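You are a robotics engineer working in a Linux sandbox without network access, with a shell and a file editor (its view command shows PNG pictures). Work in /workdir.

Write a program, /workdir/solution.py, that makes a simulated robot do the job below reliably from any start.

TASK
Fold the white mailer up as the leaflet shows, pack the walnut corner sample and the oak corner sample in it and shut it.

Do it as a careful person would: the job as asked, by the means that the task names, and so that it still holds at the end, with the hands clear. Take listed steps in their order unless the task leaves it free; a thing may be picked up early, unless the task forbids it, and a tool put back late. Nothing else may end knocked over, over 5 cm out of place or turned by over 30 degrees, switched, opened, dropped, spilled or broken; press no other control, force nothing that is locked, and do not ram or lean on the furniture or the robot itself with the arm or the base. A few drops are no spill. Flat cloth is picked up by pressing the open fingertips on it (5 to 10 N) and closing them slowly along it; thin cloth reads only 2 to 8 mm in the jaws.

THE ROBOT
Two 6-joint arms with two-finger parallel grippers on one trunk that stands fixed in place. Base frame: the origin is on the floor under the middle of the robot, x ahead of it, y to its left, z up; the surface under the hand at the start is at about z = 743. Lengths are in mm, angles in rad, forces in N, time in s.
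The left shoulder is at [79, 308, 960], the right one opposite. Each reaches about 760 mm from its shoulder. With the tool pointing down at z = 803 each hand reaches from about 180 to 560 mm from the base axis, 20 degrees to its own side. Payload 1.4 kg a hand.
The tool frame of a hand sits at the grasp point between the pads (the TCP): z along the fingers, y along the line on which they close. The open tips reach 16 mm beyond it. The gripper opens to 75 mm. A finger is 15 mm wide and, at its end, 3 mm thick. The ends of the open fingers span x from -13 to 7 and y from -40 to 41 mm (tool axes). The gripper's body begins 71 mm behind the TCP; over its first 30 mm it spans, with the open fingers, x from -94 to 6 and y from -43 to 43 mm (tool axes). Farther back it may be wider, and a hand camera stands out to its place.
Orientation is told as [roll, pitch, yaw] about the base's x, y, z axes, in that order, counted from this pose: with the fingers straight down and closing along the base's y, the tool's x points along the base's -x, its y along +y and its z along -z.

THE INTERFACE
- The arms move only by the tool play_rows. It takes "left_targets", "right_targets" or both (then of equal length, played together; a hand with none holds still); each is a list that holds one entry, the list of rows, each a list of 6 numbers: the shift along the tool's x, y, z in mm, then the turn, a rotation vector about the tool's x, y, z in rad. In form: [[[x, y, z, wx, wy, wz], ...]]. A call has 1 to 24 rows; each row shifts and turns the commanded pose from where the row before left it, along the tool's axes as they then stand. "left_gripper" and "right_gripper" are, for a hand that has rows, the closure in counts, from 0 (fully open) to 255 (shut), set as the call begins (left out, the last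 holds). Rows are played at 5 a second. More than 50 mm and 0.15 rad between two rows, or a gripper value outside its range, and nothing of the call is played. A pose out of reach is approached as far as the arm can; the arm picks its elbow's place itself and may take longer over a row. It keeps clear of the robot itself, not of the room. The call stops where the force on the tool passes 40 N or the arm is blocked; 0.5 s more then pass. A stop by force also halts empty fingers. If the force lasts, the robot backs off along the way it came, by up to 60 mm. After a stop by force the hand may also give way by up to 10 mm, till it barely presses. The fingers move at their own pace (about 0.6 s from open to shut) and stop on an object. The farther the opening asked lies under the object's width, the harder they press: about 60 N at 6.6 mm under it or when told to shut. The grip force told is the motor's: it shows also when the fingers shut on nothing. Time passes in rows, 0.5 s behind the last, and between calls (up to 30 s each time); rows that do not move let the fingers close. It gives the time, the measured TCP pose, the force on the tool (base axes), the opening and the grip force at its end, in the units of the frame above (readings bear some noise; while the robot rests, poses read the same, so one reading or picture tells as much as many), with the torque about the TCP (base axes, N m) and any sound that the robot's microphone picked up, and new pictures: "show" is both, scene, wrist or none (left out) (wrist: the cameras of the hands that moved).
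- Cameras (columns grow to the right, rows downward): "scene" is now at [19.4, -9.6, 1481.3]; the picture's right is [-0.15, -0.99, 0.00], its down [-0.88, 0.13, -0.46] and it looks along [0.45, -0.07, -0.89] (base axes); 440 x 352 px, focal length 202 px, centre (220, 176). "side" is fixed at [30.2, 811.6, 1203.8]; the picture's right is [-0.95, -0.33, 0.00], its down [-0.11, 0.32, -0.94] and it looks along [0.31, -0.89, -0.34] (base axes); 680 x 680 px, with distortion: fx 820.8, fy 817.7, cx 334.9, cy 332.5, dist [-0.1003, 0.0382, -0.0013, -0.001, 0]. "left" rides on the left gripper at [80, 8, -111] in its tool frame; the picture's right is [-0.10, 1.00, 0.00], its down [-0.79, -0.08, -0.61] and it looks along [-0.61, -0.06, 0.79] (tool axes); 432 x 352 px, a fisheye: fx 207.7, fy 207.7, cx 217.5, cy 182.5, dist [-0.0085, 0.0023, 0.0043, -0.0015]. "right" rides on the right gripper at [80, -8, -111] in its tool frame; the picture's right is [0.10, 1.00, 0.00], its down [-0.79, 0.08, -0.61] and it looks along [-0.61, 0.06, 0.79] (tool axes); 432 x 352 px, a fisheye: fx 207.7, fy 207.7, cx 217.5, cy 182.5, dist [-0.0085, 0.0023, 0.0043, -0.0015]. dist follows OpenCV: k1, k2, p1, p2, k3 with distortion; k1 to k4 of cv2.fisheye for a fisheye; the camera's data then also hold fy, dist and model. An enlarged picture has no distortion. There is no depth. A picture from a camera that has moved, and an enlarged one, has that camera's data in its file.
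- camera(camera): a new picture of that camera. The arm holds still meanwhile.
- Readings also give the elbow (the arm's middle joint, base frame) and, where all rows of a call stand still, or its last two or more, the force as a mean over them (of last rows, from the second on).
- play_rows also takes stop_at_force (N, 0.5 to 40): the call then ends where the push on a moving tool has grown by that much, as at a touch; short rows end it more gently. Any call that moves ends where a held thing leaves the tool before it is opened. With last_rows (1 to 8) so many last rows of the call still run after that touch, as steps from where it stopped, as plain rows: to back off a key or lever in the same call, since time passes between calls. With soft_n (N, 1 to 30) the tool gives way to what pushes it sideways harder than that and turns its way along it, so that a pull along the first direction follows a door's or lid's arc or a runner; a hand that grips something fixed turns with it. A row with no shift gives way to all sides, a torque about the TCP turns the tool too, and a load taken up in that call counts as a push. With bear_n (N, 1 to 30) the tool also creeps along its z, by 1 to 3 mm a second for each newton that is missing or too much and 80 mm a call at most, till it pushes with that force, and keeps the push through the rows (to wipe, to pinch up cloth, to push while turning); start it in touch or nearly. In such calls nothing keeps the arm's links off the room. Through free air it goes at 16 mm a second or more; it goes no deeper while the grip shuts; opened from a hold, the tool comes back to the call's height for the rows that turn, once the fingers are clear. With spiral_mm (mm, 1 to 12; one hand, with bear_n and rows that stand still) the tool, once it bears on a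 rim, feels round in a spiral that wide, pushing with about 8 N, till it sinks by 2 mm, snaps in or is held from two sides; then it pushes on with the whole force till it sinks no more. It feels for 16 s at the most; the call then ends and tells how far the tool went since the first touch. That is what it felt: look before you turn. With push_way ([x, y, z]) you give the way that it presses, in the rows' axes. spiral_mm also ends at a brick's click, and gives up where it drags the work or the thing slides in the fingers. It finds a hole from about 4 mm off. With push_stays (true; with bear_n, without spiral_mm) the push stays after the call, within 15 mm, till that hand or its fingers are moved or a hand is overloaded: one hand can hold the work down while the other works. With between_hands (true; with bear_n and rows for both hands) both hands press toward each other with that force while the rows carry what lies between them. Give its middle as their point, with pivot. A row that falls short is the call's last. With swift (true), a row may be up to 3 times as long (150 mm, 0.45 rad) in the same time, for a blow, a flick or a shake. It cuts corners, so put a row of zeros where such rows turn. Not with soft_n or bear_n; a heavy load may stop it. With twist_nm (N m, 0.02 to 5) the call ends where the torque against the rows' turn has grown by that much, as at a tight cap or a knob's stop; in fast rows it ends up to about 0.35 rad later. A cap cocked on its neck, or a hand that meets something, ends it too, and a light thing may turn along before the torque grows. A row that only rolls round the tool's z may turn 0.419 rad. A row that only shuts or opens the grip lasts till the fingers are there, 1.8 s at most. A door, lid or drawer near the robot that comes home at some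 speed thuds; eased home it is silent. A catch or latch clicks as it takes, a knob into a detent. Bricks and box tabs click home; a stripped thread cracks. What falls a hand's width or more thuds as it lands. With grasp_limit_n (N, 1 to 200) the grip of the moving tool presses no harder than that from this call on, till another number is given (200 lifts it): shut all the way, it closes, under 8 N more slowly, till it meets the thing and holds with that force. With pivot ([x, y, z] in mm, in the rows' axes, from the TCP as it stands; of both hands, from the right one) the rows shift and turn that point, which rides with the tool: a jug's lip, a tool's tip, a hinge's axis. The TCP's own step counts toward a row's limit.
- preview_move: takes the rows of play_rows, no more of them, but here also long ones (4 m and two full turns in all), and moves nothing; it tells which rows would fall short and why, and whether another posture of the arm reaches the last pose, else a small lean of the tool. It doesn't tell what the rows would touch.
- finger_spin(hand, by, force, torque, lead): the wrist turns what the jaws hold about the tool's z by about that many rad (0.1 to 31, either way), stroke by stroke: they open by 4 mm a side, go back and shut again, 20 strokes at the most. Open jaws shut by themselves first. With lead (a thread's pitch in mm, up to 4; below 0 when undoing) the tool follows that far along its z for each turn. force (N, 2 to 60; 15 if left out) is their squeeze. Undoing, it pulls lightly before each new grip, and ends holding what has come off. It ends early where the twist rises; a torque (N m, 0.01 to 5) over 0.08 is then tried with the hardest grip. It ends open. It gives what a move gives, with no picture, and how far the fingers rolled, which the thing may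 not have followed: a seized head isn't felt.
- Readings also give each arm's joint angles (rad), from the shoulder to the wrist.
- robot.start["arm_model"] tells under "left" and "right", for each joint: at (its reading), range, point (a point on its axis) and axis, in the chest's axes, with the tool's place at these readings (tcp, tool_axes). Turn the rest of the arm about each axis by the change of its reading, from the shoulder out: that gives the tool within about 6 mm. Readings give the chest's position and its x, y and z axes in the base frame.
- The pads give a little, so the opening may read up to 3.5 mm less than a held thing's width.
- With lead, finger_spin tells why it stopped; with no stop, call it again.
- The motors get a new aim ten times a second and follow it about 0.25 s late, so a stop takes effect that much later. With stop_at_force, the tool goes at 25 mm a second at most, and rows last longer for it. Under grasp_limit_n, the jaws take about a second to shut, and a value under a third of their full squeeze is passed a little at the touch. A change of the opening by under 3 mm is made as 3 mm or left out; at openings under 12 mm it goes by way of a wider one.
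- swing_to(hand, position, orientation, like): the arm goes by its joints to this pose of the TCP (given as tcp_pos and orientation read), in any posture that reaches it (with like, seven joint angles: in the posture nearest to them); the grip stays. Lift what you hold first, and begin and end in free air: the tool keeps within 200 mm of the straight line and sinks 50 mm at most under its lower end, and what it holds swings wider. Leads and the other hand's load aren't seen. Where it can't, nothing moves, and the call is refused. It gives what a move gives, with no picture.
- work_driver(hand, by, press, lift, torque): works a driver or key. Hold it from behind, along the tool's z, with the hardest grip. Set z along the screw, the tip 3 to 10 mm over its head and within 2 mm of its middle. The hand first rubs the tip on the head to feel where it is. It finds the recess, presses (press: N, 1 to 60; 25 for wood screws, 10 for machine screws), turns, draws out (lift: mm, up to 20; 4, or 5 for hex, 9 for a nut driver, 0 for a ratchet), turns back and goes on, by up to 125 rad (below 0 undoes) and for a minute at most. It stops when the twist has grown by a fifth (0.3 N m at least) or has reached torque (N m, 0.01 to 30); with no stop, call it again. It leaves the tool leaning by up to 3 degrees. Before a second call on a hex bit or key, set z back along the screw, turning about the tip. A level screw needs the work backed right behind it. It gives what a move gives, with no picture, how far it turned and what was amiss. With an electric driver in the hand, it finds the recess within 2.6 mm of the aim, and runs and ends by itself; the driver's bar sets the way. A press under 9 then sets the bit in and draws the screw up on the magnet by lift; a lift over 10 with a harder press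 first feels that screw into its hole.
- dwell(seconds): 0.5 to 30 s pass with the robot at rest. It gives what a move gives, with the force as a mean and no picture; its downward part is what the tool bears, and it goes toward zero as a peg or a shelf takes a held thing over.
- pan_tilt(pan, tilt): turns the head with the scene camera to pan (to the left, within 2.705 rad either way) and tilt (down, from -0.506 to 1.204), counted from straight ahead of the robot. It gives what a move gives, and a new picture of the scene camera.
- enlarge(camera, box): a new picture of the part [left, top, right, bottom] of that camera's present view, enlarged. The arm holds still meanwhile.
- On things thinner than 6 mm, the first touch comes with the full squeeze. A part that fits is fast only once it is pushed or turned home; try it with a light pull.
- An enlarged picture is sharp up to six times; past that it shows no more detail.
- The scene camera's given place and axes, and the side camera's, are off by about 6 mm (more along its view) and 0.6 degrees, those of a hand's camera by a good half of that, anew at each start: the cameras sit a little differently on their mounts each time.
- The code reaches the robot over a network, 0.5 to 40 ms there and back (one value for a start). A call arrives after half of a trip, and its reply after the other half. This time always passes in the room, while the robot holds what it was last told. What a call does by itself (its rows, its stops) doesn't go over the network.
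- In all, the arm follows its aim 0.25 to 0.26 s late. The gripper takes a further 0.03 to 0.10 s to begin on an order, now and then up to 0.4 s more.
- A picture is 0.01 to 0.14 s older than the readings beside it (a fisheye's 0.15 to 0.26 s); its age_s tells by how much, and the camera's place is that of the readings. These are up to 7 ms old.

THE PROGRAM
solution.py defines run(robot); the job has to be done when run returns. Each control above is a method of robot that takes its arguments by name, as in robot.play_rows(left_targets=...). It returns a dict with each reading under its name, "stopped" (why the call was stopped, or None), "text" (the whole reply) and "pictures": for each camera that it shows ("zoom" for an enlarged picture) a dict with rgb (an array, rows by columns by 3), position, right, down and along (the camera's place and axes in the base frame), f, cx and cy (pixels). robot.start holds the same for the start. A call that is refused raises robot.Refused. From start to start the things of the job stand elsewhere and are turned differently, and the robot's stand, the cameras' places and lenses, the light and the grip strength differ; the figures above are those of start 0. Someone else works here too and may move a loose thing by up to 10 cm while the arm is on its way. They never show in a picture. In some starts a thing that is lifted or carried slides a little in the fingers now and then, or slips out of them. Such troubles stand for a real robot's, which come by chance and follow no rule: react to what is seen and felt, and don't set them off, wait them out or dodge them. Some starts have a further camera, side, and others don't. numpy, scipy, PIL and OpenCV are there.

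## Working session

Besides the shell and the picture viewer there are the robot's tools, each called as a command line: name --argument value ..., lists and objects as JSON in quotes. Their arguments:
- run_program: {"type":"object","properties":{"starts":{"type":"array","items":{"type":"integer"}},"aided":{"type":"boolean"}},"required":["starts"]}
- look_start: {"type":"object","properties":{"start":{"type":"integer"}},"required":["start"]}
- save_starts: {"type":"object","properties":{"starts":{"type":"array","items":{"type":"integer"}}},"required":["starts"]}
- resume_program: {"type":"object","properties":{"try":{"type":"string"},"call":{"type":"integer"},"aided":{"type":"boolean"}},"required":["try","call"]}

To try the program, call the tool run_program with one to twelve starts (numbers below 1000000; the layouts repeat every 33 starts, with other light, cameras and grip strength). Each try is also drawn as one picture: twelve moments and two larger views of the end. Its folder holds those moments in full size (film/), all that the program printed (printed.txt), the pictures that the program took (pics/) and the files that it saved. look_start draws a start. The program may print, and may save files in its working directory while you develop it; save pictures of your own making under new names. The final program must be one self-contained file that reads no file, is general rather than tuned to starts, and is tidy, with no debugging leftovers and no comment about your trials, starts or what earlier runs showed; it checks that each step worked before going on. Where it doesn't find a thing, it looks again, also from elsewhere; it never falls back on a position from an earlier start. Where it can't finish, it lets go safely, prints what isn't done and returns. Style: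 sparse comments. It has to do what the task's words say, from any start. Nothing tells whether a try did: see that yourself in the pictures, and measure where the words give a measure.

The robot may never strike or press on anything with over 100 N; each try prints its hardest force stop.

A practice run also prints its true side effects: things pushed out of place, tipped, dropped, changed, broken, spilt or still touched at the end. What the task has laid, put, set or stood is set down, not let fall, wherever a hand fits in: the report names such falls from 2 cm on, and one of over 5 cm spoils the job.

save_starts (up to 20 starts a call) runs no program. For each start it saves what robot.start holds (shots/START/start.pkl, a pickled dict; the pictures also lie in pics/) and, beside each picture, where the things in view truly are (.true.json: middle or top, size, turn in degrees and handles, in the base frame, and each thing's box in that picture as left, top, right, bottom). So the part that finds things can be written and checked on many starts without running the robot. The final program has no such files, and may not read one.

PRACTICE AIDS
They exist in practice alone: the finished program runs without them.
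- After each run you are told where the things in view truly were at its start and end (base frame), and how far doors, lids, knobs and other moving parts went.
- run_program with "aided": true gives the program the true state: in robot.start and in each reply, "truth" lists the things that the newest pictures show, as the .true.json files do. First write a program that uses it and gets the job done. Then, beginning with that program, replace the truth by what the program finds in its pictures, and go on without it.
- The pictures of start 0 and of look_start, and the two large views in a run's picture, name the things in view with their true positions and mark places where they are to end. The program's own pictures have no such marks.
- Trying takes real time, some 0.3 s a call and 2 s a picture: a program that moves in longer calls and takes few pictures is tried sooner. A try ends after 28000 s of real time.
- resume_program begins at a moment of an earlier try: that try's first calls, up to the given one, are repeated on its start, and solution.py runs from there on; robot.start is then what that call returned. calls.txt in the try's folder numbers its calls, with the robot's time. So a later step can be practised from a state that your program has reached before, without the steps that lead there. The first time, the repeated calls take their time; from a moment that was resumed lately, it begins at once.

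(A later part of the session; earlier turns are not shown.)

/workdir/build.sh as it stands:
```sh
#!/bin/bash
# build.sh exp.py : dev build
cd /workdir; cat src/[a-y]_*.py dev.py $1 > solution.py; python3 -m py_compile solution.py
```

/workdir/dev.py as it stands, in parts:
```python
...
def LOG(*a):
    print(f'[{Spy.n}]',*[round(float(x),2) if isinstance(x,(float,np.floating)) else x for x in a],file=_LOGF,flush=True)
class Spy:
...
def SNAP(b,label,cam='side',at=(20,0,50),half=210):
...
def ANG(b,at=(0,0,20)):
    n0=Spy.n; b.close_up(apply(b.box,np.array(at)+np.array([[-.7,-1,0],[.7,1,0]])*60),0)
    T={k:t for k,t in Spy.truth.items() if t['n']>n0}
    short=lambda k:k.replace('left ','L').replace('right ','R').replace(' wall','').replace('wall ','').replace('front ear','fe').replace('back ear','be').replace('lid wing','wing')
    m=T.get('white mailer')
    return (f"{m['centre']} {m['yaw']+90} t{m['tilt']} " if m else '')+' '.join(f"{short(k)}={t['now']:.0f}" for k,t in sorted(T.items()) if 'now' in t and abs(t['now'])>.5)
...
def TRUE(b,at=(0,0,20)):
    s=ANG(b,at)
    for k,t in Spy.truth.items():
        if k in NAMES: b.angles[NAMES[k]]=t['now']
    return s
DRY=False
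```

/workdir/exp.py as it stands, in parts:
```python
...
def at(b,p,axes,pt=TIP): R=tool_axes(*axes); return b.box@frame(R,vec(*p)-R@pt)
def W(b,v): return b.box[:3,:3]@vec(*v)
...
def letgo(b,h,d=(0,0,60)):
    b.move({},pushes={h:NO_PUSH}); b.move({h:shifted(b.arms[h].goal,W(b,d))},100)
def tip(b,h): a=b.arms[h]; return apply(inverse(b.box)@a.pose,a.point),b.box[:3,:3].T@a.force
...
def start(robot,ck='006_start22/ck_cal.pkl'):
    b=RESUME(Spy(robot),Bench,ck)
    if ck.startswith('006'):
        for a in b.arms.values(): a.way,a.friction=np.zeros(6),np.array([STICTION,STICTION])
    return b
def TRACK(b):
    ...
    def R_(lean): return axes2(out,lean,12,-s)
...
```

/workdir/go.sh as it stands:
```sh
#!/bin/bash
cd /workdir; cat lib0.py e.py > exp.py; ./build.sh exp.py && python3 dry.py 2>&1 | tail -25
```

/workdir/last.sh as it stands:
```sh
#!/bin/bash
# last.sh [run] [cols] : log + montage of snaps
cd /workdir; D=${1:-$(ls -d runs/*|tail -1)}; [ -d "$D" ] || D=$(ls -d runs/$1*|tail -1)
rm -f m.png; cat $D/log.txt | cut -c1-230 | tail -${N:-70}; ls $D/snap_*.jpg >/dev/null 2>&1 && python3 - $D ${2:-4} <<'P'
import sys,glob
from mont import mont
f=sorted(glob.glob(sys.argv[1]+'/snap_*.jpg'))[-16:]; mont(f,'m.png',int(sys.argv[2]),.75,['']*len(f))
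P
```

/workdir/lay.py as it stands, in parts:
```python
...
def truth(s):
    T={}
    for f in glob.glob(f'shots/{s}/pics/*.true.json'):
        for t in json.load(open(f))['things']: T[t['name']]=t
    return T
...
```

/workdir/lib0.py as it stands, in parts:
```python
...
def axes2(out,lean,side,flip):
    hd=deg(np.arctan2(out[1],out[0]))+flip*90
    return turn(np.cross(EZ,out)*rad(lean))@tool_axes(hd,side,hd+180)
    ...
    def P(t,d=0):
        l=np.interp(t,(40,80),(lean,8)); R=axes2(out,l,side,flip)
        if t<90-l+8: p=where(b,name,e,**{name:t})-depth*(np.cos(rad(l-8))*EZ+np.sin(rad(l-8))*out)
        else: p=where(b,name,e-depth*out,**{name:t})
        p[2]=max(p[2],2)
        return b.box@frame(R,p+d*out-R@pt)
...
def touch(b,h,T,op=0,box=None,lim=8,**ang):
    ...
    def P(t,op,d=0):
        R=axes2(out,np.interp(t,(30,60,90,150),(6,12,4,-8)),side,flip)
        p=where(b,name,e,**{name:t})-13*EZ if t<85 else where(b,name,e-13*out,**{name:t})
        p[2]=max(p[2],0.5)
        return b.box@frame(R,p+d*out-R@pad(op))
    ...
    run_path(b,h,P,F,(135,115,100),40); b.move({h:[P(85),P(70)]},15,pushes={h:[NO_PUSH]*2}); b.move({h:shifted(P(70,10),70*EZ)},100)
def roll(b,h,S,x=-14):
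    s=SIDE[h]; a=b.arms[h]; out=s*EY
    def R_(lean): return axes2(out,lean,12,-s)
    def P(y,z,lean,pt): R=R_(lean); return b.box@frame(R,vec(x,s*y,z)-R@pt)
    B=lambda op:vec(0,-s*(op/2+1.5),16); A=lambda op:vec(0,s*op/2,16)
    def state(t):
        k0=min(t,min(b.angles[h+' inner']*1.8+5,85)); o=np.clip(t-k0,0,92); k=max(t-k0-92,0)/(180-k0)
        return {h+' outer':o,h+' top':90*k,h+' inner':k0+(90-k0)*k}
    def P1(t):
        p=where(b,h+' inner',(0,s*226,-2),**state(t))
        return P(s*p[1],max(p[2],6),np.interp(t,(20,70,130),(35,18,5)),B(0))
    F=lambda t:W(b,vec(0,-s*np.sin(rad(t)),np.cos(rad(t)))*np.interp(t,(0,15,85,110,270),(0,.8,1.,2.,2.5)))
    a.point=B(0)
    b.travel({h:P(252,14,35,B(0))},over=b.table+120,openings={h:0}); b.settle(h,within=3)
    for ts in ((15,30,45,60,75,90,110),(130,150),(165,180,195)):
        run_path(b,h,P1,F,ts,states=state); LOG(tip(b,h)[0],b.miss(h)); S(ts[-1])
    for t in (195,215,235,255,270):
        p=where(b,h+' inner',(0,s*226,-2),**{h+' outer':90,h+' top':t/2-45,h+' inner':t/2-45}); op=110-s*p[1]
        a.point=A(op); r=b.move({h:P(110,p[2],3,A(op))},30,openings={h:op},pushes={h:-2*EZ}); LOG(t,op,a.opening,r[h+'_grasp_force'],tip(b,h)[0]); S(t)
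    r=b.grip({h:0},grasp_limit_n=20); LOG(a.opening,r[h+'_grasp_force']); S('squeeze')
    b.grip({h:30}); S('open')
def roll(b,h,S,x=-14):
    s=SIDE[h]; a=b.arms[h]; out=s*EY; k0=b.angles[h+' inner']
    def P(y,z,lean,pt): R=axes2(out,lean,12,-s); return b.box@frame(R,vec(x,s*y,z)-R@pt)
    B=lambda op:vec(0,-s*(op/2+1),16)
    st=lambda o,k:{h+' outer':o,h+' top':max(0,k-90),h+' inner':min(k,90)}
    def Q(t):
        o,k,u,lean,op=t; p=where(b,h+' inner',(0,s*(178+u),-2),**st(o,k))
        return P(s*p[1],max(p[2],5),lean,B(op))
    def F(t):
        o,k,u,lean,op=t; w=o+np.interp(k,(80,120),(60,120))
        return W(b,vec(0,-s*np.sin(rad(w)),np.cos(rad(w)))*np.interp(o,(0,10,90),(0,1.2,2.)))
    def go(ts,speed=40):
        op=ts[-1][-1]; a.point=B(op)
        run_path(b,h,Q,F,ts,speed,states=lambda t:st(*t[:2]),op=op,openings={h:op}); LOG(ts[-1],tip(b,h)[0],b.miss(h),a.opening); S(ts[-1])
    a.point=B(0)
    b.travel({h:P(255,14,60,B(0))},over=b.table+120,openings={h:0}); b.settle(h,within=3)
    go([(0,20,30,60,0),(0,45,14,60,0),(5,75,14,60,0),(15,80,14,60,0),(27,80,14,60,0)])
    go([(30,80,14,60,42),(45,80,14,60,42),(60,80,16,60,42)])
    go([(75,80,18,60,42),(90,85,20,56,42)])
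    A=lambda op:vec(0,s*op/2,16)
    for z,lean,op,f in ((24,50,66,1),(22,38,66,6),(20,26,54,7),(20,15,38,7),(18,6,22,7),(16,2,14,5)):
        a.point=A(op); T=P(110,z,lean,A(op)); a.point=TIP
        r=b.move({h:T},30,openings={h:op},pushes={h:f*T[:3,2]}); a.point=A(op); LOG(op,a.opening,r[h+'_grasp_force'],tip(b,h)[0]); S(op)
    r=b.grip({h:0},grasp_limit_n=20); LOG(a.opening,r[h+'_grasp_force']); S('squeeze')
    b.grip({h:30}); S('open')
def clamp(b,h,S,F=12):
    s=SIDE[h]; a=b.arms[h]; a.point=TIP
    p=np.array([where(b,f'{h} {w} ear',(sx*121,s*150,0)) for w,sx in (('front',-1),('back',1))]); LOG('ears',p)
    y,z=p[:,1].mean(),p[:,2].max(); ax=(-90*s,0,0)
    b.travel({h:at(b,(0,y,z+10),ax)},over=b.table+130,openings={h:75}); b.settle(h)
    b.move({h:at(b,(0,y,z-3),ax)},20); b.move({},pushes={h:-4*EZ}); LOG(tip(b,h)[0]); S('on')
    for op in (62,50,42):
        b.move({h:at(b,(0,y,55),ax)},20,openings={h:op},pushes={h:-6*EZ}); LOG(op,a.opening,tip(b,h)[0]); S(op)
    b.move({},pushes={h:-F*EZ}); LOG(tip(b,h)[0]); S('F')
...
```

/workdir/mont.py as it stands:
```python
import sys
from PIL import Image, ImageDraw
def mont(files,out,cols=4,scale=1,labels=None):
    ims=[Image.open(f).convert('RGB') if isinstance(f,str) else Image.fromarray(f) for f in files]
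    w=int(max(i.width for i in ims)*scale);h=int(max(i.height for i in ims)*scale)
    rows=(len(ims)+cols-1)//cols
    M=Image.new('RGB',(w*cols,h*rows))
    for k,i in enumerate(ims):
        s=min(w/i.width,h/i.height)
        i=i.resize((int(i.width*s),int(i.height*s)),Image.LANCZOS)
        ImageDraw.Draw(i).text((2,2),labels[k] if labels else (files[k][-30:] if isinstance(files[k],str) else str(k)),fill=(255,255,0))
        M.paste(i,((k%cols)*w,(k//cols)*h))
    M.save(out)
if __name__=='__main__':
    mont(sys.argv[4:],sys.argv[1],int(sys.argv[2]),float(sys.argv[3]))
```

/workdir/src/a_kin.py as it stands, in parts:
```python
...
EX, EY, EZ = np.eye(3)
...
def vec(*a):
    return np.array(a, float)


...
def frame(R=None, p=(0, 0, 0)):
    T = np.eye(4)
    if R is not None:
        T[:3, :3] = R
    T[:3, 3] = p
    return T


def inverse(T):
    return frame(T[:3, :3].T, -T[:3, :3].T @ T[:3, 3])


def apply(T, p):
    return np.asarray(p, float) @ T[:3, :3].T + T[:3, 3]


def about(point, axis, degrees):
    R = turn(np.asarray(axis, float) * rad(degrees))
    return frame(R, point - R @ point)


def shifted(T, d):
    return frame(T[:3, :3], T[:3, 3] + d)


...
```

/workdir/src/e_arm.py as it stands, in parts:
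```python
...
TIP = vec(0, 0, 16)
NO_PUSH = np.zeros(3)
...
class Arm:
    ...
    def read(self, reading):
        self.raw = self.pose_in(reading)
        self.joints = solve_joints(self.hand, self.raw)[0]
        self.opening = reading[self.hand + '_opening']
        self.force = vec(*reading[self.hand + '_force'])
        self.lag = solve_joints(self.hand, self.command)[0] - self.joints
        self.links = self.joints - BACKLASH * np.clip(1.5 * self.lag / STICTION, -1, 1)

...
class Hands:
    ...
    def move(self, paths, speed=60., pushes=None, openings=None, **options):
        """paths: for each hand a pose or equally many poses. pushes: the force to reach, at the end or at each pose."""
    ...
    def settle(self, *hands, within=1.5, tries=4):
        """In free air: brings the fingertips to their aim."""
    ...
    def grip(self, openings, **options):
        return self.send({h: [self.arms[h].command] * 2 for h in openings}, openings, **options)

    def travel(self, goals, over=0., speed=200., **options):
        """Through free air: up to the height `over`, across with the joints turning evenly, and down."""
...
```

```bash
cd /workdir && ./last.sh
```

```text
[408] SNAP 25 [411.0, -46.0, 761.0] 5.0 tilt 1 front=91 Lbe=90 Lfe=90 Linner=116 Louter=90 Ltop=53 Rbe=68 Rfe=45 Rwing=-1 Router=2
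[412] 11.8 7.2 [-24.  110.6  34.8] [411.0, -46.0, 761.0] 5.0 t2 front=91 Lbe=90 Lfe=90 Linner=123 Louter=90 Ltop=52 Rbe=68 Rfe=45 Rwing=-1 Router=2
[413] 11.4 3.6 [-27.5 112.   29.3] [ 1.1 -1.5  3.8]
[414] SNAP 15 [410.0, -45.0, 758.0] 6.0 tilt 0 front=91 Lbe=90 Lfe=90 Linner=122 Louter=90 Ltop=53 Rbe=68 Rfe=45 Rwing=-1 Router=1
[417] [410.0, -45.0, 761.0] 6.0 t2 front=91 Lbe=90 Lfe=90 Linner=114 Louter=90 Ltop=50 Rbe=68 Rfe=46 Rwing=-1 Router=2
[421] 10.6 10.5 [-26.5 111.7  34.8] [410.0, -45.0, 761.0] 6.0 t2 front=91 Lbe=90 Lfe=90 Linner=122 Louter=90 Ltop=54 Rbe=68 Rfe=46 Rwing=-1 Router=2
[422] 10.3 7.2 [-30.1 114.8  26.9] [ 2.2 -3.1 11. ]
[423] SNAP 22 [408.0, -44.0, 758.0] 7.0 tilt 0 front=91 Lbe=90 Lfe=90 Linner=122 Louter=90 Ltop=56 Rbe=68 Rfe=46 Rwing=-1 Router=1
[426] [409.0, -44.0, 761.0] 7.0 t1 front=91 Lbe=90 Lfe=90 Linner=114 Louter=90 Ltop=51 Rbe=68 Rfe=47 Rwing=-1 Router=1
[430] 10.3 12.4 [-28.4 112.2  32.1] [408.0, -44.0, 761.0] 7.0 t2 front=91 Lbe=90 Lfe=90 Linner=122 Louter=90 Ltop=56 Rbe=68 Rfe=47 Rwing=-1 Router=2
[431] 9.9 10.6 [-34.5 115.   20.6] [ 2.5 -2.6 15.1]
[432] SNAP 30 [407.0, -44.0, 758.0] 7.0 tilt 0 front=91 Lbe=90 Lfe=90 Linner=121 Louter=90 Ltop=58 Rbe=68 Rfe=46 Rwing=-1 Router=1
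[435] [406.0, -43.0, 761.0] 7.0 t2 front=91 Lbe=90 Lfe=90 Linner=114 Louter=89 Ltop=49 Rbe=68 Rfe=47 Rwing=-1 Router=2
```

```bash
cd /workdir && cat > e.py <<'P'
def run(robot):
    b=start(robot,'044_start22/ck_432.pkl'); TRACK(b)
    S=lambda t:SNAP(b,str(t),'scene',at=(0,100,30),half=90)
    b.move({},pushes={L:-8*EZ}); b.grip({R:75}); letgo(b,R,(0,-10,60)); LOG(TRUE(b))
    b.travel({R:at(b,(10,-10,60),(90,25,-90))},over=b.table+150); b.arms[R].point=apply(inverse(b.arms[R].pose)@b.box,(20,102,20))
    SNAP(b,'r',R,half=70)
    r=b.grip({L:0},grasp_limit_n=200); LOG(b.arms[L].opening,r['left_grasp_force']); SNAP(b,'full',R,half=70); S('full')
    b.move({},pushes={L:-32*EZ}); SNAP(b,'32',R,half=70); S('32')
P
./go.sh
```

```text
TIGHT ['run:1051', 'travel:602'] right joint 78 slab 209 board 149 gap 2 [10. 41. 77. 66. 39. 19.] [  1. -63. 136.]
TIGHT ['run:1054'] left joint 184 slab 85 board 111 gap 21 [-38.  33. 101.  34.   9. -45.] [-25. 106.  31.]
dry ok
```

resume_program --try "044_start22" --call 432 --aided true

```text
start 22: the program crashed; ended at 638 s after 7 calls; force stops 0; side effects: sample mailer left side is still touched; sample mailer left inner is still touched; sample mailer flap is still touched; picture: runs/045_start22/film.png
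truly, at the start (base frame, mm): white mailer middle [394.0, 32.0, 758.0], turned -81.0 degrees; walnut corner sample middle [514.0, 326.0, 766.0], turned -88.0 degrees; white mailer inside top [398.0, 32.0, 759.0], turned -81.0 degrees; oak corner sample middle [520.0, -260.0, 766.0], turned -50.0 degrees; white mailer left front ear middle [277.0, 150.0, 758.0], turned to -0.0 degrees (shut 90.0, open 0.0); white mailer left outer wall middle [372.0, 170.0, 758.0], turned to 0.0 degrees (shut 90.0, open 0.0); white mailer left wall top middle [366.0, 204.0, 758.0], turned to -0.0 degrees (shut 90.0, open 0.0); white mailer left inner wall middle [361.0, 238.0, 758.0], turned to -0.0 degrees (shut 90.0, open 0.0); white mailer front wall middle [297.0, 16.0, 758.0], turned to 0.0 degrees (shut 90.0, open 0.0); white mailer left back ear middle [468.0, 180.0, 758.0], turned to 0.0 degrees (shut 90.0, open 0.0); white mailer back wall middle [491.0, 47.0, 758.0], turned to 0.0 degrees (shut 90.0, open 0.0); white mailer right front ear middle [320.0, -117.0, 758.0], turned to -0.0 degrees (shut 90.0, open 0.0); white mailer left lid wing middle [568.0, 182.0, 758.0], turned to 0.0 degrees (shut 90.0, open 0.0); white mailer right outer wall middle [416.0, -106.0, 758.0], turned to 0.0 degrees (shut 90.0, open 0.0); white mailer lid middle [586.0, 63.0, 758.0], turned to -0.0 degrees (shut 90.0, open 0.0); packing work board middle [523.0, -49.0, 752.0], turned -81.0 degrees
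truly, at the end (base frame, mm): white mailer middle [399.0, -21.0, 777.0], turned -82.0 degrees; walnut corner sample middle [514.0, 326.0, 766.0], turned -88.0 degrees; white mailer inside top [403.0, -20.0, 778.0], turned -82.0 degrees; oak corner sample middle [540.0, -287.0, 766.0], turned -42.0 degrees; white mailer left front ear middle [349.0, 81.0, 787.0], turned to 90.0 degrees (shut 90.0, open 0.0); white mailer left inner wall middle [384.0, 84.0, 794.0], turned to 118.3 degrees (shut 90.0, open 0.0); white mailer left outer wall middle [384.0, 90.0, 789.0], turned to 90.4 degrees (shut 90.0, open 0.0); white mailer right lid wing middle [489.0, -105.0, 925.0], turned to -1.3 degrees (shut 90.0, open 0.0); white mailer left wall top middle [383.0, 92.0, 822.0], turned to 61.3 degrees (shut 90.0, open 0.0); white mailer left back ear middle [424.0, 93.0, 791.0], turned to 90.0 degrees (shut 90.0, open 0.0); white mailer right back ear middle [460.0, -127.0, 830.0], turned to 56.6 degrees (shut 90.0, open 0.0); white mailer front wall middle [334.0, -25.0, 808.0], turned to 91.4 degrees (shut 90.0, open 0.0); white mailer right outer wall middle [419.0, -157.0, 801.0], turned to 0.1 degrees (shut 90.0, open 0.0); white mailer right wall top middle [424.0, -191.0, 808.0], turned to -0.0 degrees (shut 90.0, open 0.0); white mailer left lid wing middle [454.0, 130.0, 883.0], turned to 1.4 degrees (shut 90.0, open 0.0); white mailer lid middle [471.0, 12.0, 902.0], turned to 4.3 degrees (shut 90.0, open 0.0)
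truly, parts that move: white mailer left front ear turns from 90 (shut) to 0 (open) degrees: -0 at the start, -0 to 90.1 on the way, 90 at the end; white mailer left outer wall turns from 90 (shut) to 0 (open) degrees: 0 at the start, 0 to 90.4 on the way, 90.4 at the end; white mailer left wall top turns from 90 (shut) to 0 (open) degrees: -0 at the start, -0 to 61.3 on the way, 61.3 at the end; white mailer left inner wall turns from 90 (shut) to 0 (open) degrees: -0 at the start, -0 to 123.2 on the way, 118.3 at the end; white mailer front wall turns from 90 (shut) to 0 (open) degrees: 0 at the start, 0 to 91.4 on the way, 91.4 at the end; white mailer left back ear turns from 90 (shut) to 0 (open) degrees: 0 at the start, 0 to 90 on the way, 90 at the end; white mailer back wall turns from 90 (shut) to 0 (open) degrees: 0 at the start, 0 to 83.5 on the way, 83.5 at the end; white mailer right front ear turns from 90 (shut) to 0 (open) degrees: -0 at the start, -10.4 to 47 on the way, 5.5 at the end
Traceback (most recent call last):
  File "solution.py", line 1051, in run
    b.travel({R:at(b,(10,-10,60),(90,25,-90))},over=b.table+150); b.arms[R].point=apply(inverse(b.arms[R].pose)@b.box,(20,102,20))
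    ~~~~~~~~^^^^^^^^^^^^^^^^^^^^^^^^^^^^^^^^^^^^^^^^^^^^^^^^^^^^
  File "solution.py", line 602, in travel
    return self.move(paths, speed, **options)
           ~~~~~~~~~^^^^^^^^^^^^^^^^^^^^^^^^^
  File "solution.py", line 568, in move
    return self.send(poses, openings, **options)
           ~~~~~~~~~^^^^^^^^^^^^^^^^^^^^^^^^^^^^
  File "solution.py", line 541, in send
    raise Trouble('a move was cut short')
<run_path>.Trouble: a move was cut short
```

```bash
cd /workdir && ./last.sh "" 3
```

```text
[438] [408.0, -34.0, 758.0] 10.0 t0 back=84 front=91 Lbe=90 Lfe=90 Linner=120 Louter=90 Ltop=60 Rbe=56 Rfe=6 Rwing=-1
[439] TEXT right hand out of reach, approached as far as the arm can: row 21 (row 21: the arm would meet the other arm; short by 5.0 mm and 0.122 rad)
[439] TEXT the left forearm leant on something, up to 10 N
```

View /workdir/m.png

```text
The path /workdir/m.png does not exist. Please provide a valid path.
```

```bash
cd /workdir && python3 - <<'P'
s=open('lib0.py').read()
s=s.replace("a.point=A(op); T=P(110,z,lean,A(op)); a.point=TIP\n","a.point=A(op); T=P(110,z,lean,A(op)); a.point=TIP\n        if DRY: print(lean,[x for x in touch(b,h,T,op,lim=30,back=91).split() if 'tuck' in x or 'lid' in x or 'wing' in x])\n")
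i=s.rindex("    r=b.grip({h:0},grasp_limit_n=20)"); j=s.index("def clamp",i)
s=s[:i]+"""    r=b.grip({h:0},grasp_limit_n=12); LOG(a.opening,r[h+'_grasp_force']); S('squeeze')
    r=b.move({},pushes={h:22*T[:3,2]}); LOG(a.opening,r[h+'_grasp_force']); S('push')
    b.move({},pushes={h:NO_PUSH}); b.grip({h:40}); S('open')
"""+s[j:]
open('lib0.py','w').write(s)
P
cat > e.py <<'P'
def run(robot):
    b=start(robot,'043_start22/ck_380.pkl')
    b.grip({R:30}); LOG(TRUE(b,(66,30,30)))
    S=lambda t:SNAP(b,str(t),'scene',at=(20,60,50),half=130)
    roll(b,L,S)
P
./go.sh
```

```text
    go (0, 20, 30, 60, 0) fing/Linner:3
    go (0, 45, 14, 60, 0) fing/Linner:-1
50 ['palm/Lwing:0']
38 ['palm/lid:15', 'palm/Lwing:1', 'neck/Lwing:25', 'arm/Lwing:27']
26 ['palm/lid:1', 'arm/lid:19', 'arm/tuck:11', 'palm/Lwing:1', 'neck/Lwing:24', 'arm/Lwing:19']
15 ['palm/lid:2', 'arm/lid:5', 'arm/tuck:-10', 'palm/Lwing:1', 'neck/Lwing:24', 'arm/Lwing:10']
6 ['palm/lid:2', 'neck/lid:27', 'arm/lid:-0', 'arm/tuck:-11', 'palm/Lwing:1', 'neck/Lwing:25', 'arm/Lwing:9']
2 ['palm/lid:2', 'neck/lid:26', 'arm/lid:-3', 'arm/tuck:-11', 'palm/Lwing:1', 'neck/Lwing:25', 'arm/Lwing:11']
dry ok
```

```bash
cd /workdir && python3 - <<'P'
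s=open('lib0.py').read()
i=s.rindex("def roll(")
s=s[:i]+s[i:].replace("x=-14","x=-20").replace("axes2(out,lean,12,-s)","axes2(out,lean,20,-s)")
open('lib0.py','w').write(s)
P
./go.sh
```

```text
    go (0, 20, 30, 60, 0) fing/Linner:2
    go (0, 45, 14, 60, 0) fing/Linner:-1
50 ['palm/Lwing:21']
38 ['palm/Lwing:22']
26 ['palm/lid:22', 'palm/Lwing:22']
15 ['palm/lid:23', 'arm/tuck:25', 'palm/Lwing:22']
6 ['palm/lid:23', 'arm/tuck:24', 'palm/Lwing:22']
2 ['palm/lid:23', 'arm/tuck:25', 'palm/Lwing:22']
dry ok
```

resume_program --try "043_start22" --call 380 --aided true

```text
start 22: the program ran to its end; ended at 612 s after 31 calls; force stops 0; side effects: sample mailer front is still touched; sample mailer right front ear is still touched; sample mailer right back ear is still touched; picture: runs/046_start22/film.png
truly, at the start (base frame, mm): white mailer middle [394.0, 32.0, 758.0], turned -81.0 degrees; walnut corner sample middle [514.0, 326.0, 766.0], turned -88.0 degrees; white mailer inside top [398.0, 32.0, 759.0], turned -81.0 degrees; oak corner sample middle [520.0, -260.0, 766.0], turned -50.0 degrees; white mailer left front ear middle [277.0, 150.0, 758.0], turned to -0.0 degrees (shut 90.0, open 0.0); white mailer left outer wall middle [372.0, 170.0, 758.0], turned to 0.0 degrees (shut 90.0, open 0.0); white mailer left wall top middle [366.0, 204.0, 758.0], turned to -0.0 degrees (shut 90.0, open 0.0); white mailer left inner wall middle [361.0, 238.0, 758.0], turned to -0.0 degrees (shut 90.0, open 0.0); white mailer front wall middle [297.0, 16.0, 758.0], turned to 0.0 degrees (shut 90.0, open 0.0); white mailer left back ear middle [468.0, 180.0, 758.0], turned to 0.0 degrees (shut 90.0, open 0.0); white mailer back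 wall middle [491.0, 47.0, 758.0], turned to 0.0 degrees (shut 90.0, open 0.0); white mailer right front ear middle [320.0, -117.0, 758.0], turned to -0.0 degrees (shut 90.0, open 0.0); white mailer left lid wing middle [568.0, 182.0, 758.0], turned to 0.0 degrees (shut 90.0, open 0.0); white mailer right outer wall middle [416.0, -106.0, 758.0], turned to 0.0 degrees (shut 90.0, open 0.0); white mailer lid middle [586.0, 63.0, 758.0], turned to -0.0 degrees (shut 90.0, open 0.0); packing work board middle [523.0, -49.0, 752.0], turned -81.0 degrees
truly, at the end (base frame, mm): white mailer middle [411.0, -45.0, 759.0], turned -86.0 degrees; walnut corner sample middle [514.0, 326.0, 766.0], turned -88.0 degrees; white mailer inside top [415.0, -45.0, 761.0], turned -86.0 degrees; oak corner sample middle [540.0, -287.0, 766.0], turned -42.0 degrees; white mailer left front ear middle [368.0, 59.0, 790.0], turned to 85.7 degrees (shut 90.0, open 0.0); white mailer right front ear middle [378.0, -171.0, 787.0], turned to 52.7 degrees (shut 90.0, open 0.0); white mailer left outer wall middle [402.0, 95.0, 761.0], turned to -0.1 degrees (shut 90.0, open 0.0); white mailer right back ear middle [466.0, -158.0, 794.0], turned to 68.4 degrees (shut 90.0, open 0.0); white mailer right outer wall middle [421.0, -185.0, 758.0], turned to 0.7 degrees (shut 90.0, open 0.0); white mailer left wall top middle [399.0, 129.0, 761.0], turned to 1.1 degrees (shut 90.0, open 0.0); white mailer left inner wall middle [399.0, 135.0, 792.0], turned to 84.3 degrees (shut 90.0, open 0.0); white mailer left back ear middle [449.0, 71.0, 797.0], turned to 72.5 degrees (shut 90.0, open 0.0); white mailer front wall middle [346.0, -50.0, 790.0], turned to 92.0 degrees (shut 90.0, open 0.0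); white mailer right lid wing middle [517.0, -160.0, 884.0], turned to -1.3 degrees (shut 90.0, open 0.0); white mailer right inner wall middle [426.0, -254.0, 758.0], turned to 0.2 degrees (shut 90.0, open 0.0); white mailer back wall middle [485.0, -40.0, 790.0], turned to 76.5 degrees (shut 90.0, open 0.0)
truly, parts that move: white mailer left front ear turns from 90 (shut) to 0 (open) degrees: -0 at the start, -0 to 85.8 on the way, 85.7 at the end; white mailer left outer wall turns from 90 (shut) to 0 (open) degrees: 0 at the start, -1.5 to 11 on the way, -0.1 at the end; white mailer left wall top turns from 90 (shut) to 0 (open) degrees: -0 at the start, -0.1 to 11.6 on the way, 1.1 at the end; white mailer left inner wall turns from 90 (shut) to 0 (open) degrees: -0 at the start, -0 to 148.6 on the way, 84.3 at the end; white mailer front wall turns from 90 (shut) to 0 (open) degrees: 0 at the start, 0 to 92.4 on the way, 92 at the end; white mailer left back ear turns from 90 (shut) to 0 (open) degrees: 0 at the start, 0 to 74.8 on the way, 72.5 at the end; white mailer back wall turns from 90 (shut) to 0 (open) degrees: 0 at the start, 0 to 83.1 on the way, 76.5 at the end; white mailer right front ear turns from 90 (shut) to 0 (open) degrees: -0 at the start, -0 to 85.8 on the way, 52.7 at the end
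```

```bash
cd /workdir && ./last.sh
```

```text
[382] [405.0, -43.0, 759.0] 8.0 t0 back=83 front=92 Lbe=73 Lfe=75 Lwing=1 Rbe=72 Rfe=48 Rwing=-1
[387] (27, 80, 14, 60, 0) [-21.1 177.8  40.1] 11.0 0.0
[388] SNAP (27, 80, 14, 60, 0) [405.0, -43.0, 765.0] 8.0 tilt 4 front=90 Lbe=73 Lfe=75 Linner=70 Louter=11 Ltop=8 Rbe=72 Rfe=48 Rwing=-1 Router=4
[389] (60, 80, 16, 60, 42) [-10.8 149.4  55.4] 25.9 42.2
[390] SNAP (60, 80, 16, 60, 42) [409.0, -45.0, 761.0] 6.0 tilt 2 front=91 Lbe=73 Lfe=75 Linner=108 Louter=4 Ltop=12 Rbe=72 Rfe=51 Rwing=-1 Router=2
[391] (90, 85, 20, 56, 42) [-23.2  88.2  73.3] 2.97 41.8
[392] SNAP (90, 85, 20, 56, 42) [411.0, -48.0, 758.0] 5.0 tilt 0 front=92 Lbe=73 Lfe=75 Linner=137 Louter=-1 Ltop=7 Rbe=72 Rfe=53 Rwing=-1
[393] 66 65.7 0.1 [-20.8 111.2  30.5]
[394] SNAP 66 [411.0, -48.0, 758.0] 5.0 tilt 0 front=92 Lbe=74 Lfe=75 Linner=147 Louter=-1 Ltop=6 Rbe=72 Rfe=53 Rwing=-1
[395] 66 65.7 0.0 [-20.6 111.   27.6]
[396] SNAP 66 [411.0, -48.0, 758.0] 5.0 tilt 0 front=92 Lbe=75 Lfe=75 Linner=147 Ltop=6 Rbe=72 Rfe=53 Rwing=-1
[397] 54 54.0 0.1 [-19.3 110.   22.8]
[398] SNAP 54 [412.0, -49.0, 758.0] 5.0 tilt 0 front=92 Lbe=75 Lfe=77 Linner=149 Ltop=5 Rbe=72 Rfe=54 Rwing=-1
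[399] 38 38.8 0.1 [-23.  115.6   7.1]
[400] SNAP 38 [412.0, -49.0, 758.0] 4.0 tilt 0 front=92 Lbe=73 Lfe=77 Linner=86 Louter=-1 Ltop=1 Rbe=72 Rfe=54 Rwing=-1
[401] 22 23.6 0.0 [-21.4 118.4   5.2]
[402] SNAP 22 [412.0, -49.0, 758.0] 4.0 tilt 0 front=92 Lbe=73 Lfe=77 Linner=85 Louter=-1 Ltop=1 Rbe=72 Rfe=54 Rwing=-1
[403] 14 14.4 0.0 [-21.7 117.9   5.5]
[404] SNAP 14 [412.0, -49.0, 758.0] 4.0 tilt 0 front=92 Lbe=73 Lfe=77 Linner=85 Louter=-1 Ltop=1 Rbe=72 Rfe=54 Rwing=-1
[405] 2.7 21.1
[406] SNAP squeeze [412.0, -45.0, 759.0] 4.0 tilt 0 front=92 Lbe=72 Lfe=86 Linner=84 Louter=-1 Ltop=1 Rbe=68 Rfe=52 Rwing=-1
[407] 2.7 20.2
[408] SNAP push [412.0, -45.0, 758.0] 4.0 tilt 0 front=92 Lbe=72 Lfe=86 Linner=84 Ltop=1 Rbe=68 Rfe=52 Rwing=-1
[411] SNAP open [411.0, -45.0, 759.0] 4.0 tilt 1 front=92 Lbe=72 Lfe=86 Linner=84 Ltop=1 Rbe=68 Rfe=53 Rwing=-1 Router=1
```

```bash
cd /workdir
cat > e.py <<'P'
def run(robot):
    b=start(robot,'043_start22/ck_405.pkl'); TRACK(b)
    S=lambda t:SNAP(b,str(t),'scene',at=(0,0,50),half=190)
    a=b.arms[R]; p=apply(a.goal,a.point)
    b.move({R:about(p,W(b,EY),9)@a.goal},20); LOG(ANG(b,(66,0,30)),[Spy.truth[k]['centre'] for k in ('left back ear','left front ear')])
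    a=b.arms[L]; T=a.goal; T=about(apply(T,TIP),W(b,EY),-10)@T
    for G,N in ((6,15),(10,22),(14,30)):
        b.move({L:shifted(T,15*EZ)},30,pushes={L:NO_PUSH}); r=b.grip({L:0},grasp_limit_n=G); r=b.grip({L:0}); LOG(a.opening,r['left_grasp_force'],tip(b,L)[0],ANG(b,(0,100,50)))
        r=b.move({},pushes={L:-N*EZ}); LOG(a.opening,r['left_grasp_force'],*tip(b,L)); S(N); LOG([Spy.truth[k]['centre'] for k in ('left back ear','left front ear')])
        b.move({},pushes={L:NO_PUSH}); b.grip({L:22}); LOG(ANG(b,(0,100,50)))
P
./go.sh
```

```text
Traceback (most recent call last):
  File "/workdir/dry.py", line 31, in <module>
    run(_R()); print('dry ok')
    ~~~^^^^^^
  File "/workdir/solution.py", line 1053, in run
    b.move({R:about(p,W(b,EY),9)@a.goal},20); LOG(ANG(b,(66,0,30)),[Spy.truth[k]['centre'] for k in ('left back ear','left front ear')])
                                                                    ~~~~~~~~~^^^
KeyError: 'left back ear'
```

resume_program --try "043_start22" --call 405 --aided true

```text
start 22: the program ran to its end; ended at 633 s after 30 calls; force stops 0; side effects: sample mailer left inner is still touched; sample mailer right front ear is still touched; sample mailer right back ear is still touched; picture: runs/047_start22/film.png
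truly, at the start (base frame, mm): white mailer middle [394.0, 32.0, 758.0], turned -81.0 degrees; walnut corner sample middle [514.0, 326.0, 766.0], turned -88.0 degrees; white mailer inside top [398.0, 32.0, 759.0], turned -81.0 degrees; oak corner sample middle [520.0, -260.0, 766.0], turned -50.0 degrees; white mailer left front ear middle [277.0, 150.0, 758.0], turned to -0.0 degrees (shut 90.0, open 0.0); white mailer left outer wall middle [372.0, 170.0, 758.0], turned to 0.0 degrees (shut 90.0, open 0.0); white mailer left wall top middle [366.0, 204.0, 758.0], turned to -0.0 degrees (shut 90.0, open 0.0); white mailer left inner wall middle [361.0, 238.0, 758.0], turned to -0.0 degrees (shut 90.0, open 0.0); white mailer front wall middle [297.0, 16.0, 758.0], turned to 0.0 degrees (shut 90.0, open 0.0); white mailer left back ear middle [468.0, 180.0, 758.0], turned to 0.0 degrees (shut 90.0, open 0.0); white mailer back wall middle [491.0, 47.0, 758.0], turned to 0.0 degrees (shut 90.0, open 0.0); white mailer right front ear middle [320.0, -117.0, 758.0], turned to -0.0 degrees (shut 90.0, open 0.0); white mailer left lid wing middle [568.0, 182.0, 758.0], turned to 0.0 degrees (shut 90.0, open 0.0); white mailer right outer wall middle [416.0, -106.0, 758.0], turned to 0.0 degrees (shut 90.0, open 0.0); white mailer lid middle [586.0, 63.0, 758.0], turned to -0.0 degrees (shut 90.0, open 0.0); packing work board middle [523.0, -49.0, 752.0], turned -81.0 degrees
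truly, at the end (base frame, mm): white mailer middle [411.0, -45.0, 758.0], turned -84.0 degrees; walnut corner sample middle [514.0, 326.0, 766.0], turned -88.0 degrees; white mailer inside top [415.0, -44.0, 759.0], turned -84.0 degrees; oak corner sample middle [540.0, -287.0, 766.0], turned -42.0 degrees; white mailer left front ear middle [360.0, 55.0, 791.0], turned to 89.6 degrees (shut 90.0, open 0.0); white mailer left inner wall middle [401.0, 50.0, 795.0], turned to 113.6 degrees (shut 90.0, open 0.0); white mailer left outer wall middle [399.0, 63.0, 790.0], turned to 89.7 degrees (shut 90.0, open 0.0); white mailer left wall top middle [399.0, 60.0, 823.0], turned to 52.7 degrees (shut 90.0, open 0.0); white mailer right front ear middle [373.0, -178.0, 790.0], turned to 38.0 degrees (shut 90.0, open 0.0); white mailer right back ear middle [459.0, -153.0, 787.0], turned to 75.7 degrees (shut 90.0, open 0.0); white mailer left back ear middle [435.0, 64.0, 787.0], turned to 89.6 degrees (shut 90.0, open 0.0); white mailer right outer wall middle [426.0, -184.0, 758.0], turned to 0.6 degrees (shut 90.0, open 0.0); white mailer right wall top middle [430.0, -219.0, 759.0], turned to 0.1 degrees (shut 90.0, open 0.0); white mailer right lid wing middle [489.0, -158.0, 887.0], turned to -1.3 degrees (shut 90.0, open 0.0); white mailer front wall middle [341.0, -52.0, 789.0], turned to 83.5 degrees (shut 90.0, open 0.0); white mailer right inner wall middle [433.0, -253.0, 759.0], turned to 0.2 degrees (shut 90.0, open 0.0)
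truly, parts that move: white mailer left front ear turns from 90 (shut) to 0 (open) degrees: -0 at the start, -0 to 90 on the way, 89.6 at the end; white mailer left outer wall turns from 90 (shut) to 0 (open) degrees: 0 at the start, 0 to 90.4 on the way, 89.7 at the end; white mailer left wall top turns from 90 (shut) to 0 (open) degrees: -0 at the start, -0 to 58.6 on the way, 52.7 at the end; white mailer left inner wall turns from 90 (shut) to 0 (open) degrees: -0 at the start, -0 to 123 on the way, 113.6 at the end; white mailer front wall turns from 90 (shut) to 0 (open) degrees: 0 at the start, 0 to 89.9 on the way, 83.5 at the end; white mailer left back ear turns from 90 (shut) to 0 (open) degrees: 0 at the start, 0 to 90.1 on the way, 89.6 at the end; white mailer back wall turns from 90 (shut) to 0 (open) degrees: 0 at the start, 0 to 0 on the way, 0 at the end; white mailer right front ear turns from 90 (shut) to 0 (open) degrees: -0 at the start, -0 to 39.1 on the way, 38 at the end
```

```bash
cd /workdir && ./last.sh
```

```text
[408] [412.0, -46.0, 758.0] 5.0 t0 front=84 Lbe=90 Lfe=90 Linner=115 Louter=90 Ltop=53 Rbe=74 Rfe=39 Rwing=-1 Router=1 [[437.0, 62.0, 787.0], [362.0, 55.0, 791.0]]
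[412] 11.8 5.6 [-28.5 110.8  33.6] [412.0, -46.0, 758.0] 5.0 t0 front=83 Lbe=90 Lfe=90 Linner=123 Louter=90 Ltop=50 Rbe=77 Rfe=39 Rwing=-1 Router=1
[413] 11.8 5.0 [-30.4 111.6  29.9] [ 3.2 -3.2  7.6]
[414] SNAP 15 [412.0, -46.0, 758.0] 5.0 tilt 0 front=83 Lbe=90 Lfe=90 Linner=122 Louter=90 Ltop=53 Rbe=77 Rfe=38 Rwing=-1 Router=1
[414] [[438.0, 62.0, 787.0], [362.0, 55.0, 791.0]]
[417] [412.0, -46.0, 758.0] 5.0 t0 front=83 Lbe=90 Lfe=90 Linner=114 Louter=90 Ltop=52 Rbe=77 Rfe=38 Rwing=-1 Router=1
[421] 9.9 12.7 [-31.5 112.1  30.2] [411.0, -45.0, 758.0] 6.0 t0 front=83 Lbe=90 Lfe=90 Linner=122 Louter=90 Ltop=55 Rbe=76 Rfe=38 Rwing=-1 Router=1
[422] 9.9 11.0 [-33.7 114.6  27.7] [ 2.1 -2.4 13.6]
[423] SNAP 22 [411.0, -45.0, 758.0] 6.0 tilt 0 front=83 Lbe=90 Lfe=90 Linner=121 Louter=90 Ltop=57 Rbe=76 Rfe=38 Rwing=-1 Router=1
[423] [[435.0, 63.0, 787.0], [360.0, 55.0, 791.0]]
[426] [411.0, -45.0, 758.0] 6.0 t0 front=84 Lbe=90 Lfe=90 Linner=114 Louter=90 Ltop=53 Rbe=76 Rfe=38 Rwing=-1 Router=1
[430] 9.9 15.8 [-32.  112.6  29.2] [411.0, -45.0, 758.0] 6.0 t0 front=84 Lbe=90 Lfe=90 Linner=122 Louter=90 Ltop=55 Rbe=76 Rfe=38 Rwing=-1 Router=1
[431] 9.5 14.5 [-38.  115.1  24.6] [ 2.9 -1.4 20.6]
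[432] SNAP 30 [411.0, -45.0, 758.0] 6.0 tilt 0 front=84 Lbe=90 Lfe=90 Linner=121 Louter=90 Ltop=57 Rbe=76 Rfe=38 Rwing=-1 Router=1
[432] [[435.0, 63.0, 787.0], [360.0, 55.0, 791.0]]
[435] [411.0, -45.0, 758.0] 6.0 t0 front=84 Lbe=90 Lfe=90 Linner=114 Louter=90 Ltop=53 Rbe=76 Rfe=38 Rwing=-1 Router=1
```

```bash
cd /workdir && sed -i 's/W(b,EY),9)@a.goal},20);/W(b,EY),4.5)@a.goal},20,openings={R:38});/; s/\[Spy.truth\[k\]\[.centre.\] for/[Spy.truth.get(k,{}).get("centre") for/g' e.py && ./go.sh
```

```text
dry ok
```

resume_program --try "043_start22" --call 405 --aided true

```text
start 22: the program ran to its end; ended at 631 s after 30 calls; force stops 0; side effects: sample mailer left side is still touched; sample mailer left inner is still touched; sample mailer right front ear is still touched; sample mailer right back ear is still touched; picture: runs/048_start22/film.png
truly, at the start (base frame, mm): white mailer middle [394.0, 32.0, 758.0], turned -81.0 degrees; walnut corner sample middle [514.0, 326.0, 766.0], turned -88.0 degrees; white mailer inside top [398.0, 32.0, 759.0], turned -81.0 degrees; oak corner sample middle [520.0, -260.0, 766.0], turned -50.0 degrees; white mailer left front ear middle [277.0, 150.0, 758.0], turned to -0.0 degrees (shut 90.0, open 0.0); white mailer left outer wall middle [372.0, 170.0, 758.0], turned to 0.0 degrees (shut 90.0, open 0.0); white mailer left wall top middle [366.0, 204.0, 758.0], turned to -0.0 degrees (shut 90.0, open 0.0); white mailer left inner wall middle [361.0, 238.0, 758.0], turned to -0.0 degrees (shut 90.0, open 0.0); white mailer front wall middle [297.0, 16.0, 758.0], turned to 0.0 degrees (shut 90.0, open 0.0); white mailer left back ear middle [468.0, 180.0, 758.0], turned to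 0.0 degrees (shut 90.0, open 0.0); white mailer back wall middle [491.0, 47.0, 758.0], turned to 0.0 degrees (shut 90.0, open 0.0); white mailer right front ear middle [320.0, -117.0, 758.0], turned to -0.0 degrees (shut 90.0, open 0.0); white mailer left lid wing middle [568.0, 182.0, 758.0], turned to 0.0 degrees (shut 90.0, open 0.0); white mailer right outer wall middle [416.0, -106.0, 758.0], turned to 0.0 degrees (shut 90.0, open 0.0); white mailer lid middle [586.0, 63.0, 758.0], turned to -0.0 degrees (shut 90.0, open 0.0); packing work board middle [523.0, -49.0, 752.0], turned -81.0 degrees
truly, at the end (base frame, mm): white mailer middle [409.0, -41.0, 759.0], turned -83.0 degrees; walnut corner sample middle [514.0, 326.0, 766.0], turned -88.0 degrees; white mailer inside top [413.0, -41.0, 760.0], turned -83.0 degrees; oak corner sample middle [540.0, -287.0, 766.0], turned -42.0 degrees; white mailer left front ear middle [360.0, 58.0, 789.0], turned to 89.6 degrees (shut 90.0, open 0.0); white mailer left inner wall middle [397.0, 52.0, 797.0], turned to 114.0 degrees (shut 90.0, open 0.0); white mailer left outer wall middle [396.0, 66.0, 791.0], turned to 89.4 degrees (shut 90.0, open 0.0); white mailer left wall top middle [396.0, 64.0, 825.0], turned to 49.2 degrees (shut 90.0, open 0.0); white mailer right front ear middle [376.0, -176.0, 788.0], turned to 34.1 degrees (shut 90.0, open 0.0); white mailer right back ear middle [461.0, -153.0, 787.0], turned to 65.0 degrees (shut 90.0, open 0.0); white mailer left back ear middle [431.0, 67.0, 789.0], turned to 89.6 degrees (shut 90.0, open 0.0); white mailer right outer wall middle [426.0, -180.0, 758.0], turned to 0.7 degrees (shut 90.0, open 0.0); white mailer right wall top middle [430.0, -215.0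, 758.0], turned to 0.1 degrees (shut 90.0, open 0.0); white mailer right lid wing middle [488.0, -154.0, 887.0], turned to -1.3 degrees (shut 90.0, open 0.0); white mailer front wall middle [343.0, -50.0, 790.0], turned to 91.3 degrees (shut 90.0, open 0.0); white mailer right inner wall middle [434.0, -249.0, 758.0], turned to 0.2 degrees (shut 90.0, open 0.0)
truly, parts that move: white mailer left front ear turns from 90 (shut) to 0 (open) degrees: -0 at the start, -0 to 90.1 on the way, 89.6 at the end; white mailer left outer wall turns from 90 (shut) to 0 (open) degrees: 0 at the start, 0 to 90.5 on the way, 89.4 at the end; white mailer left wall top turns from 90 (shut) to 0 (open) degrees: -0 at the start, -0 to 57.8 on the way, 49.2 at the end; white mailer left inner wall turns from 90 (shut) to 0 (open) degrees: -0 at the start, -0 to 124.4 on the way, 114 at the end; white mailer front wall turns from 90 (shut) to 0 (open) degrees: 0 at the start, 0 to 91.4 on the way, 91.3 at the end; white mailer left back ear turns from 90 (shut) to 0 (open) degrees: 0 at the start, 0 to 90.1 on the way, 89.6 at the end; white mailer back wall turns from 90 (shut) to 0 (open) degrees: 0 at the start, 0 to 0 on the way, 0 at the end; white mailer right front ear turns from 90 (shut) to 0 (open) degrees: -0 at the start, -0 to 37.6 on the way, 34.1 at the end
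```

```bash
cd /workdir && ./last.sh
```

```text
[408] [411.0, -46.0, 759.0] 5.0 t0 front=91 Lbe=90 Lfe=90 Linner=115 Louter=90 Ltop=53 Rbe=67 Rfe=35 Rwing=-1 Router=1 [[438.0, 62.0, 789.0], [366.0, 55.0, 789.0]]
[412] 11.8 7.2 [-28.7 112.1  33.4] [411.0, -45.0, 761.0] 6.0 t2 front=91 Lbe=90 Lfe=90 Linner=124 Louter=90 Ltop=51 Rbe=66 Rfe=34 Rwing=-1 Router=2
[413] 11.0 3.7 [-34.  113.9  26.2] [ 1.4 -2.1  6.5]
[414] SNAP 15 [409.0, -43.0, 758.0] 7.0 tilt 0 front=91 Lbe=90 Lfe=90 Linner=123 Louter=90 Ltop=53 Rbe=66 Rfe=34 Rwing=-1 Router=1
[414] [[432.0, 65.0, 787.0], [361.0, 56.0, 787.0]]
[417] [409.0, -43.0, 759.0] 7.0 t0 front=91 Lbe=90 Lfe=90 Linner=112 Louter=89 Ltop=48 Rbe=66 Rfe=34 Rwing=-1 Router=1
[421] 9.9 12.8 [-30.8 114.7  31.8] [409.0, -43.0, 759.0] 7.0 t0 front=91 Lbe=90 Lfe=90 Linner=124 Louter=90 Ltop=53 Rbe=66 Rfe=34 Rwing=-1 Router=1
[422] 9.5 10.4 [-34.2 117.3  28.2] [ 1.3 -0.5 14.9]
[423] SNAP 22 [408.0, -42.0, 758.0] 7.0 tilt 0 front=91 Lbe=90 Lfe=90 Linner=122 Louter=90 Ltop=55 Rbe=65 Rfe=34 Rwing=-1 Router=1
[423] [[431.0, 66.0, 787.0], [360.0, 57.0, 787.0]]
[426] [408.0, -42.0, 758.0] 7.0 t0 front=91 Lbe=90 Lfe=90 Linner=115 Louter=90 Ltop=51 Rbe=65 Rfe=34 Rwing=-1 Router=1
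[430] 9.9 10.1 [-31.4 115.8  29.8] [409.0, -42.0, 758.0] 7.0 t0 front=91 Lbe=90 Lfe=90 Linner=123 Louter=90 Ltop=54 Rbe=65 Rfe=34 Rwing=-1 Router=1
[431] 10.3 11.9 [-39.1 117.7  19.8] [ 3.7 -3.  16.9]
[432] SNAP 30 [408.0, -42.0, 758.0] 7.0 tilt 0 front=91 Lbe=90 Lfe=90 Linner=122 Louter=90 Ltop=56 Rbe=65 Rfe=34 Rwing=-1 Router=1
[432] [[431.0, 67.0, 787.0], [360.0, 58.0, 787.0]]
[435] [409.0, -41.0, 759.0] 7.0 t0 front=91 Lbe=90 Lfe=90 Linner=114 Louter=89 Ltop=49 Rbe=65 Rfe=34 Rwing=-1 Router=1
```

```bash
cd /workdir && cat > e.py <<'P'
def run(robot):
    b=start(robot,'048_start22/ck_414.pkl'); TRACK(b)
    S=lambda t:LOG(t,a.opening,r['left_grasp_force'],*tip(b,L),ANG(b,(0,100,50))[:28],[Spy.truth.get(k,{}).get('now') for k in ('left outer wall','left wall top','left inner wall')])
    a=b.arms[L]; R_=axes2(EY,-3,18,-1); T=b.box@frame(R_,vec(-15,105,14)-R_@TIP)
    b.move({L:T},30,pushes={L:NO_PUSH},openings={L:20}); b.settle(L)
    r=b.grip({L:0},grasp_limit_n=200); r=b.grip({L:0}); S('full')
    r=b.move({},pushes={L:25*T[:3,2]}); S('push')
    for G in (20,14,10,7): r=b.grip({L:0},grasp_limit_n=G); S(G)
    b.move({},pushes={L:5*T[:3,2]}); b.grip({L:0},grasp_limit_n=200)
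    b.grip({R:75}); letgo(b,R,(0,-10,60)); SNAP(b,'free','scene',at=(0,60,30),half=130)
    b.move({R:at(b,(30,-30,60),(-60,45,-90))},100); b.arms[R].point=apply(inverse(b.arms[R].pose)@b.box,(30,102,10))
    SNAP(b,'r',R,half=70); SNAP(b,'r',R,half=25)
P
./go.sh
```

```text
dry ok
```

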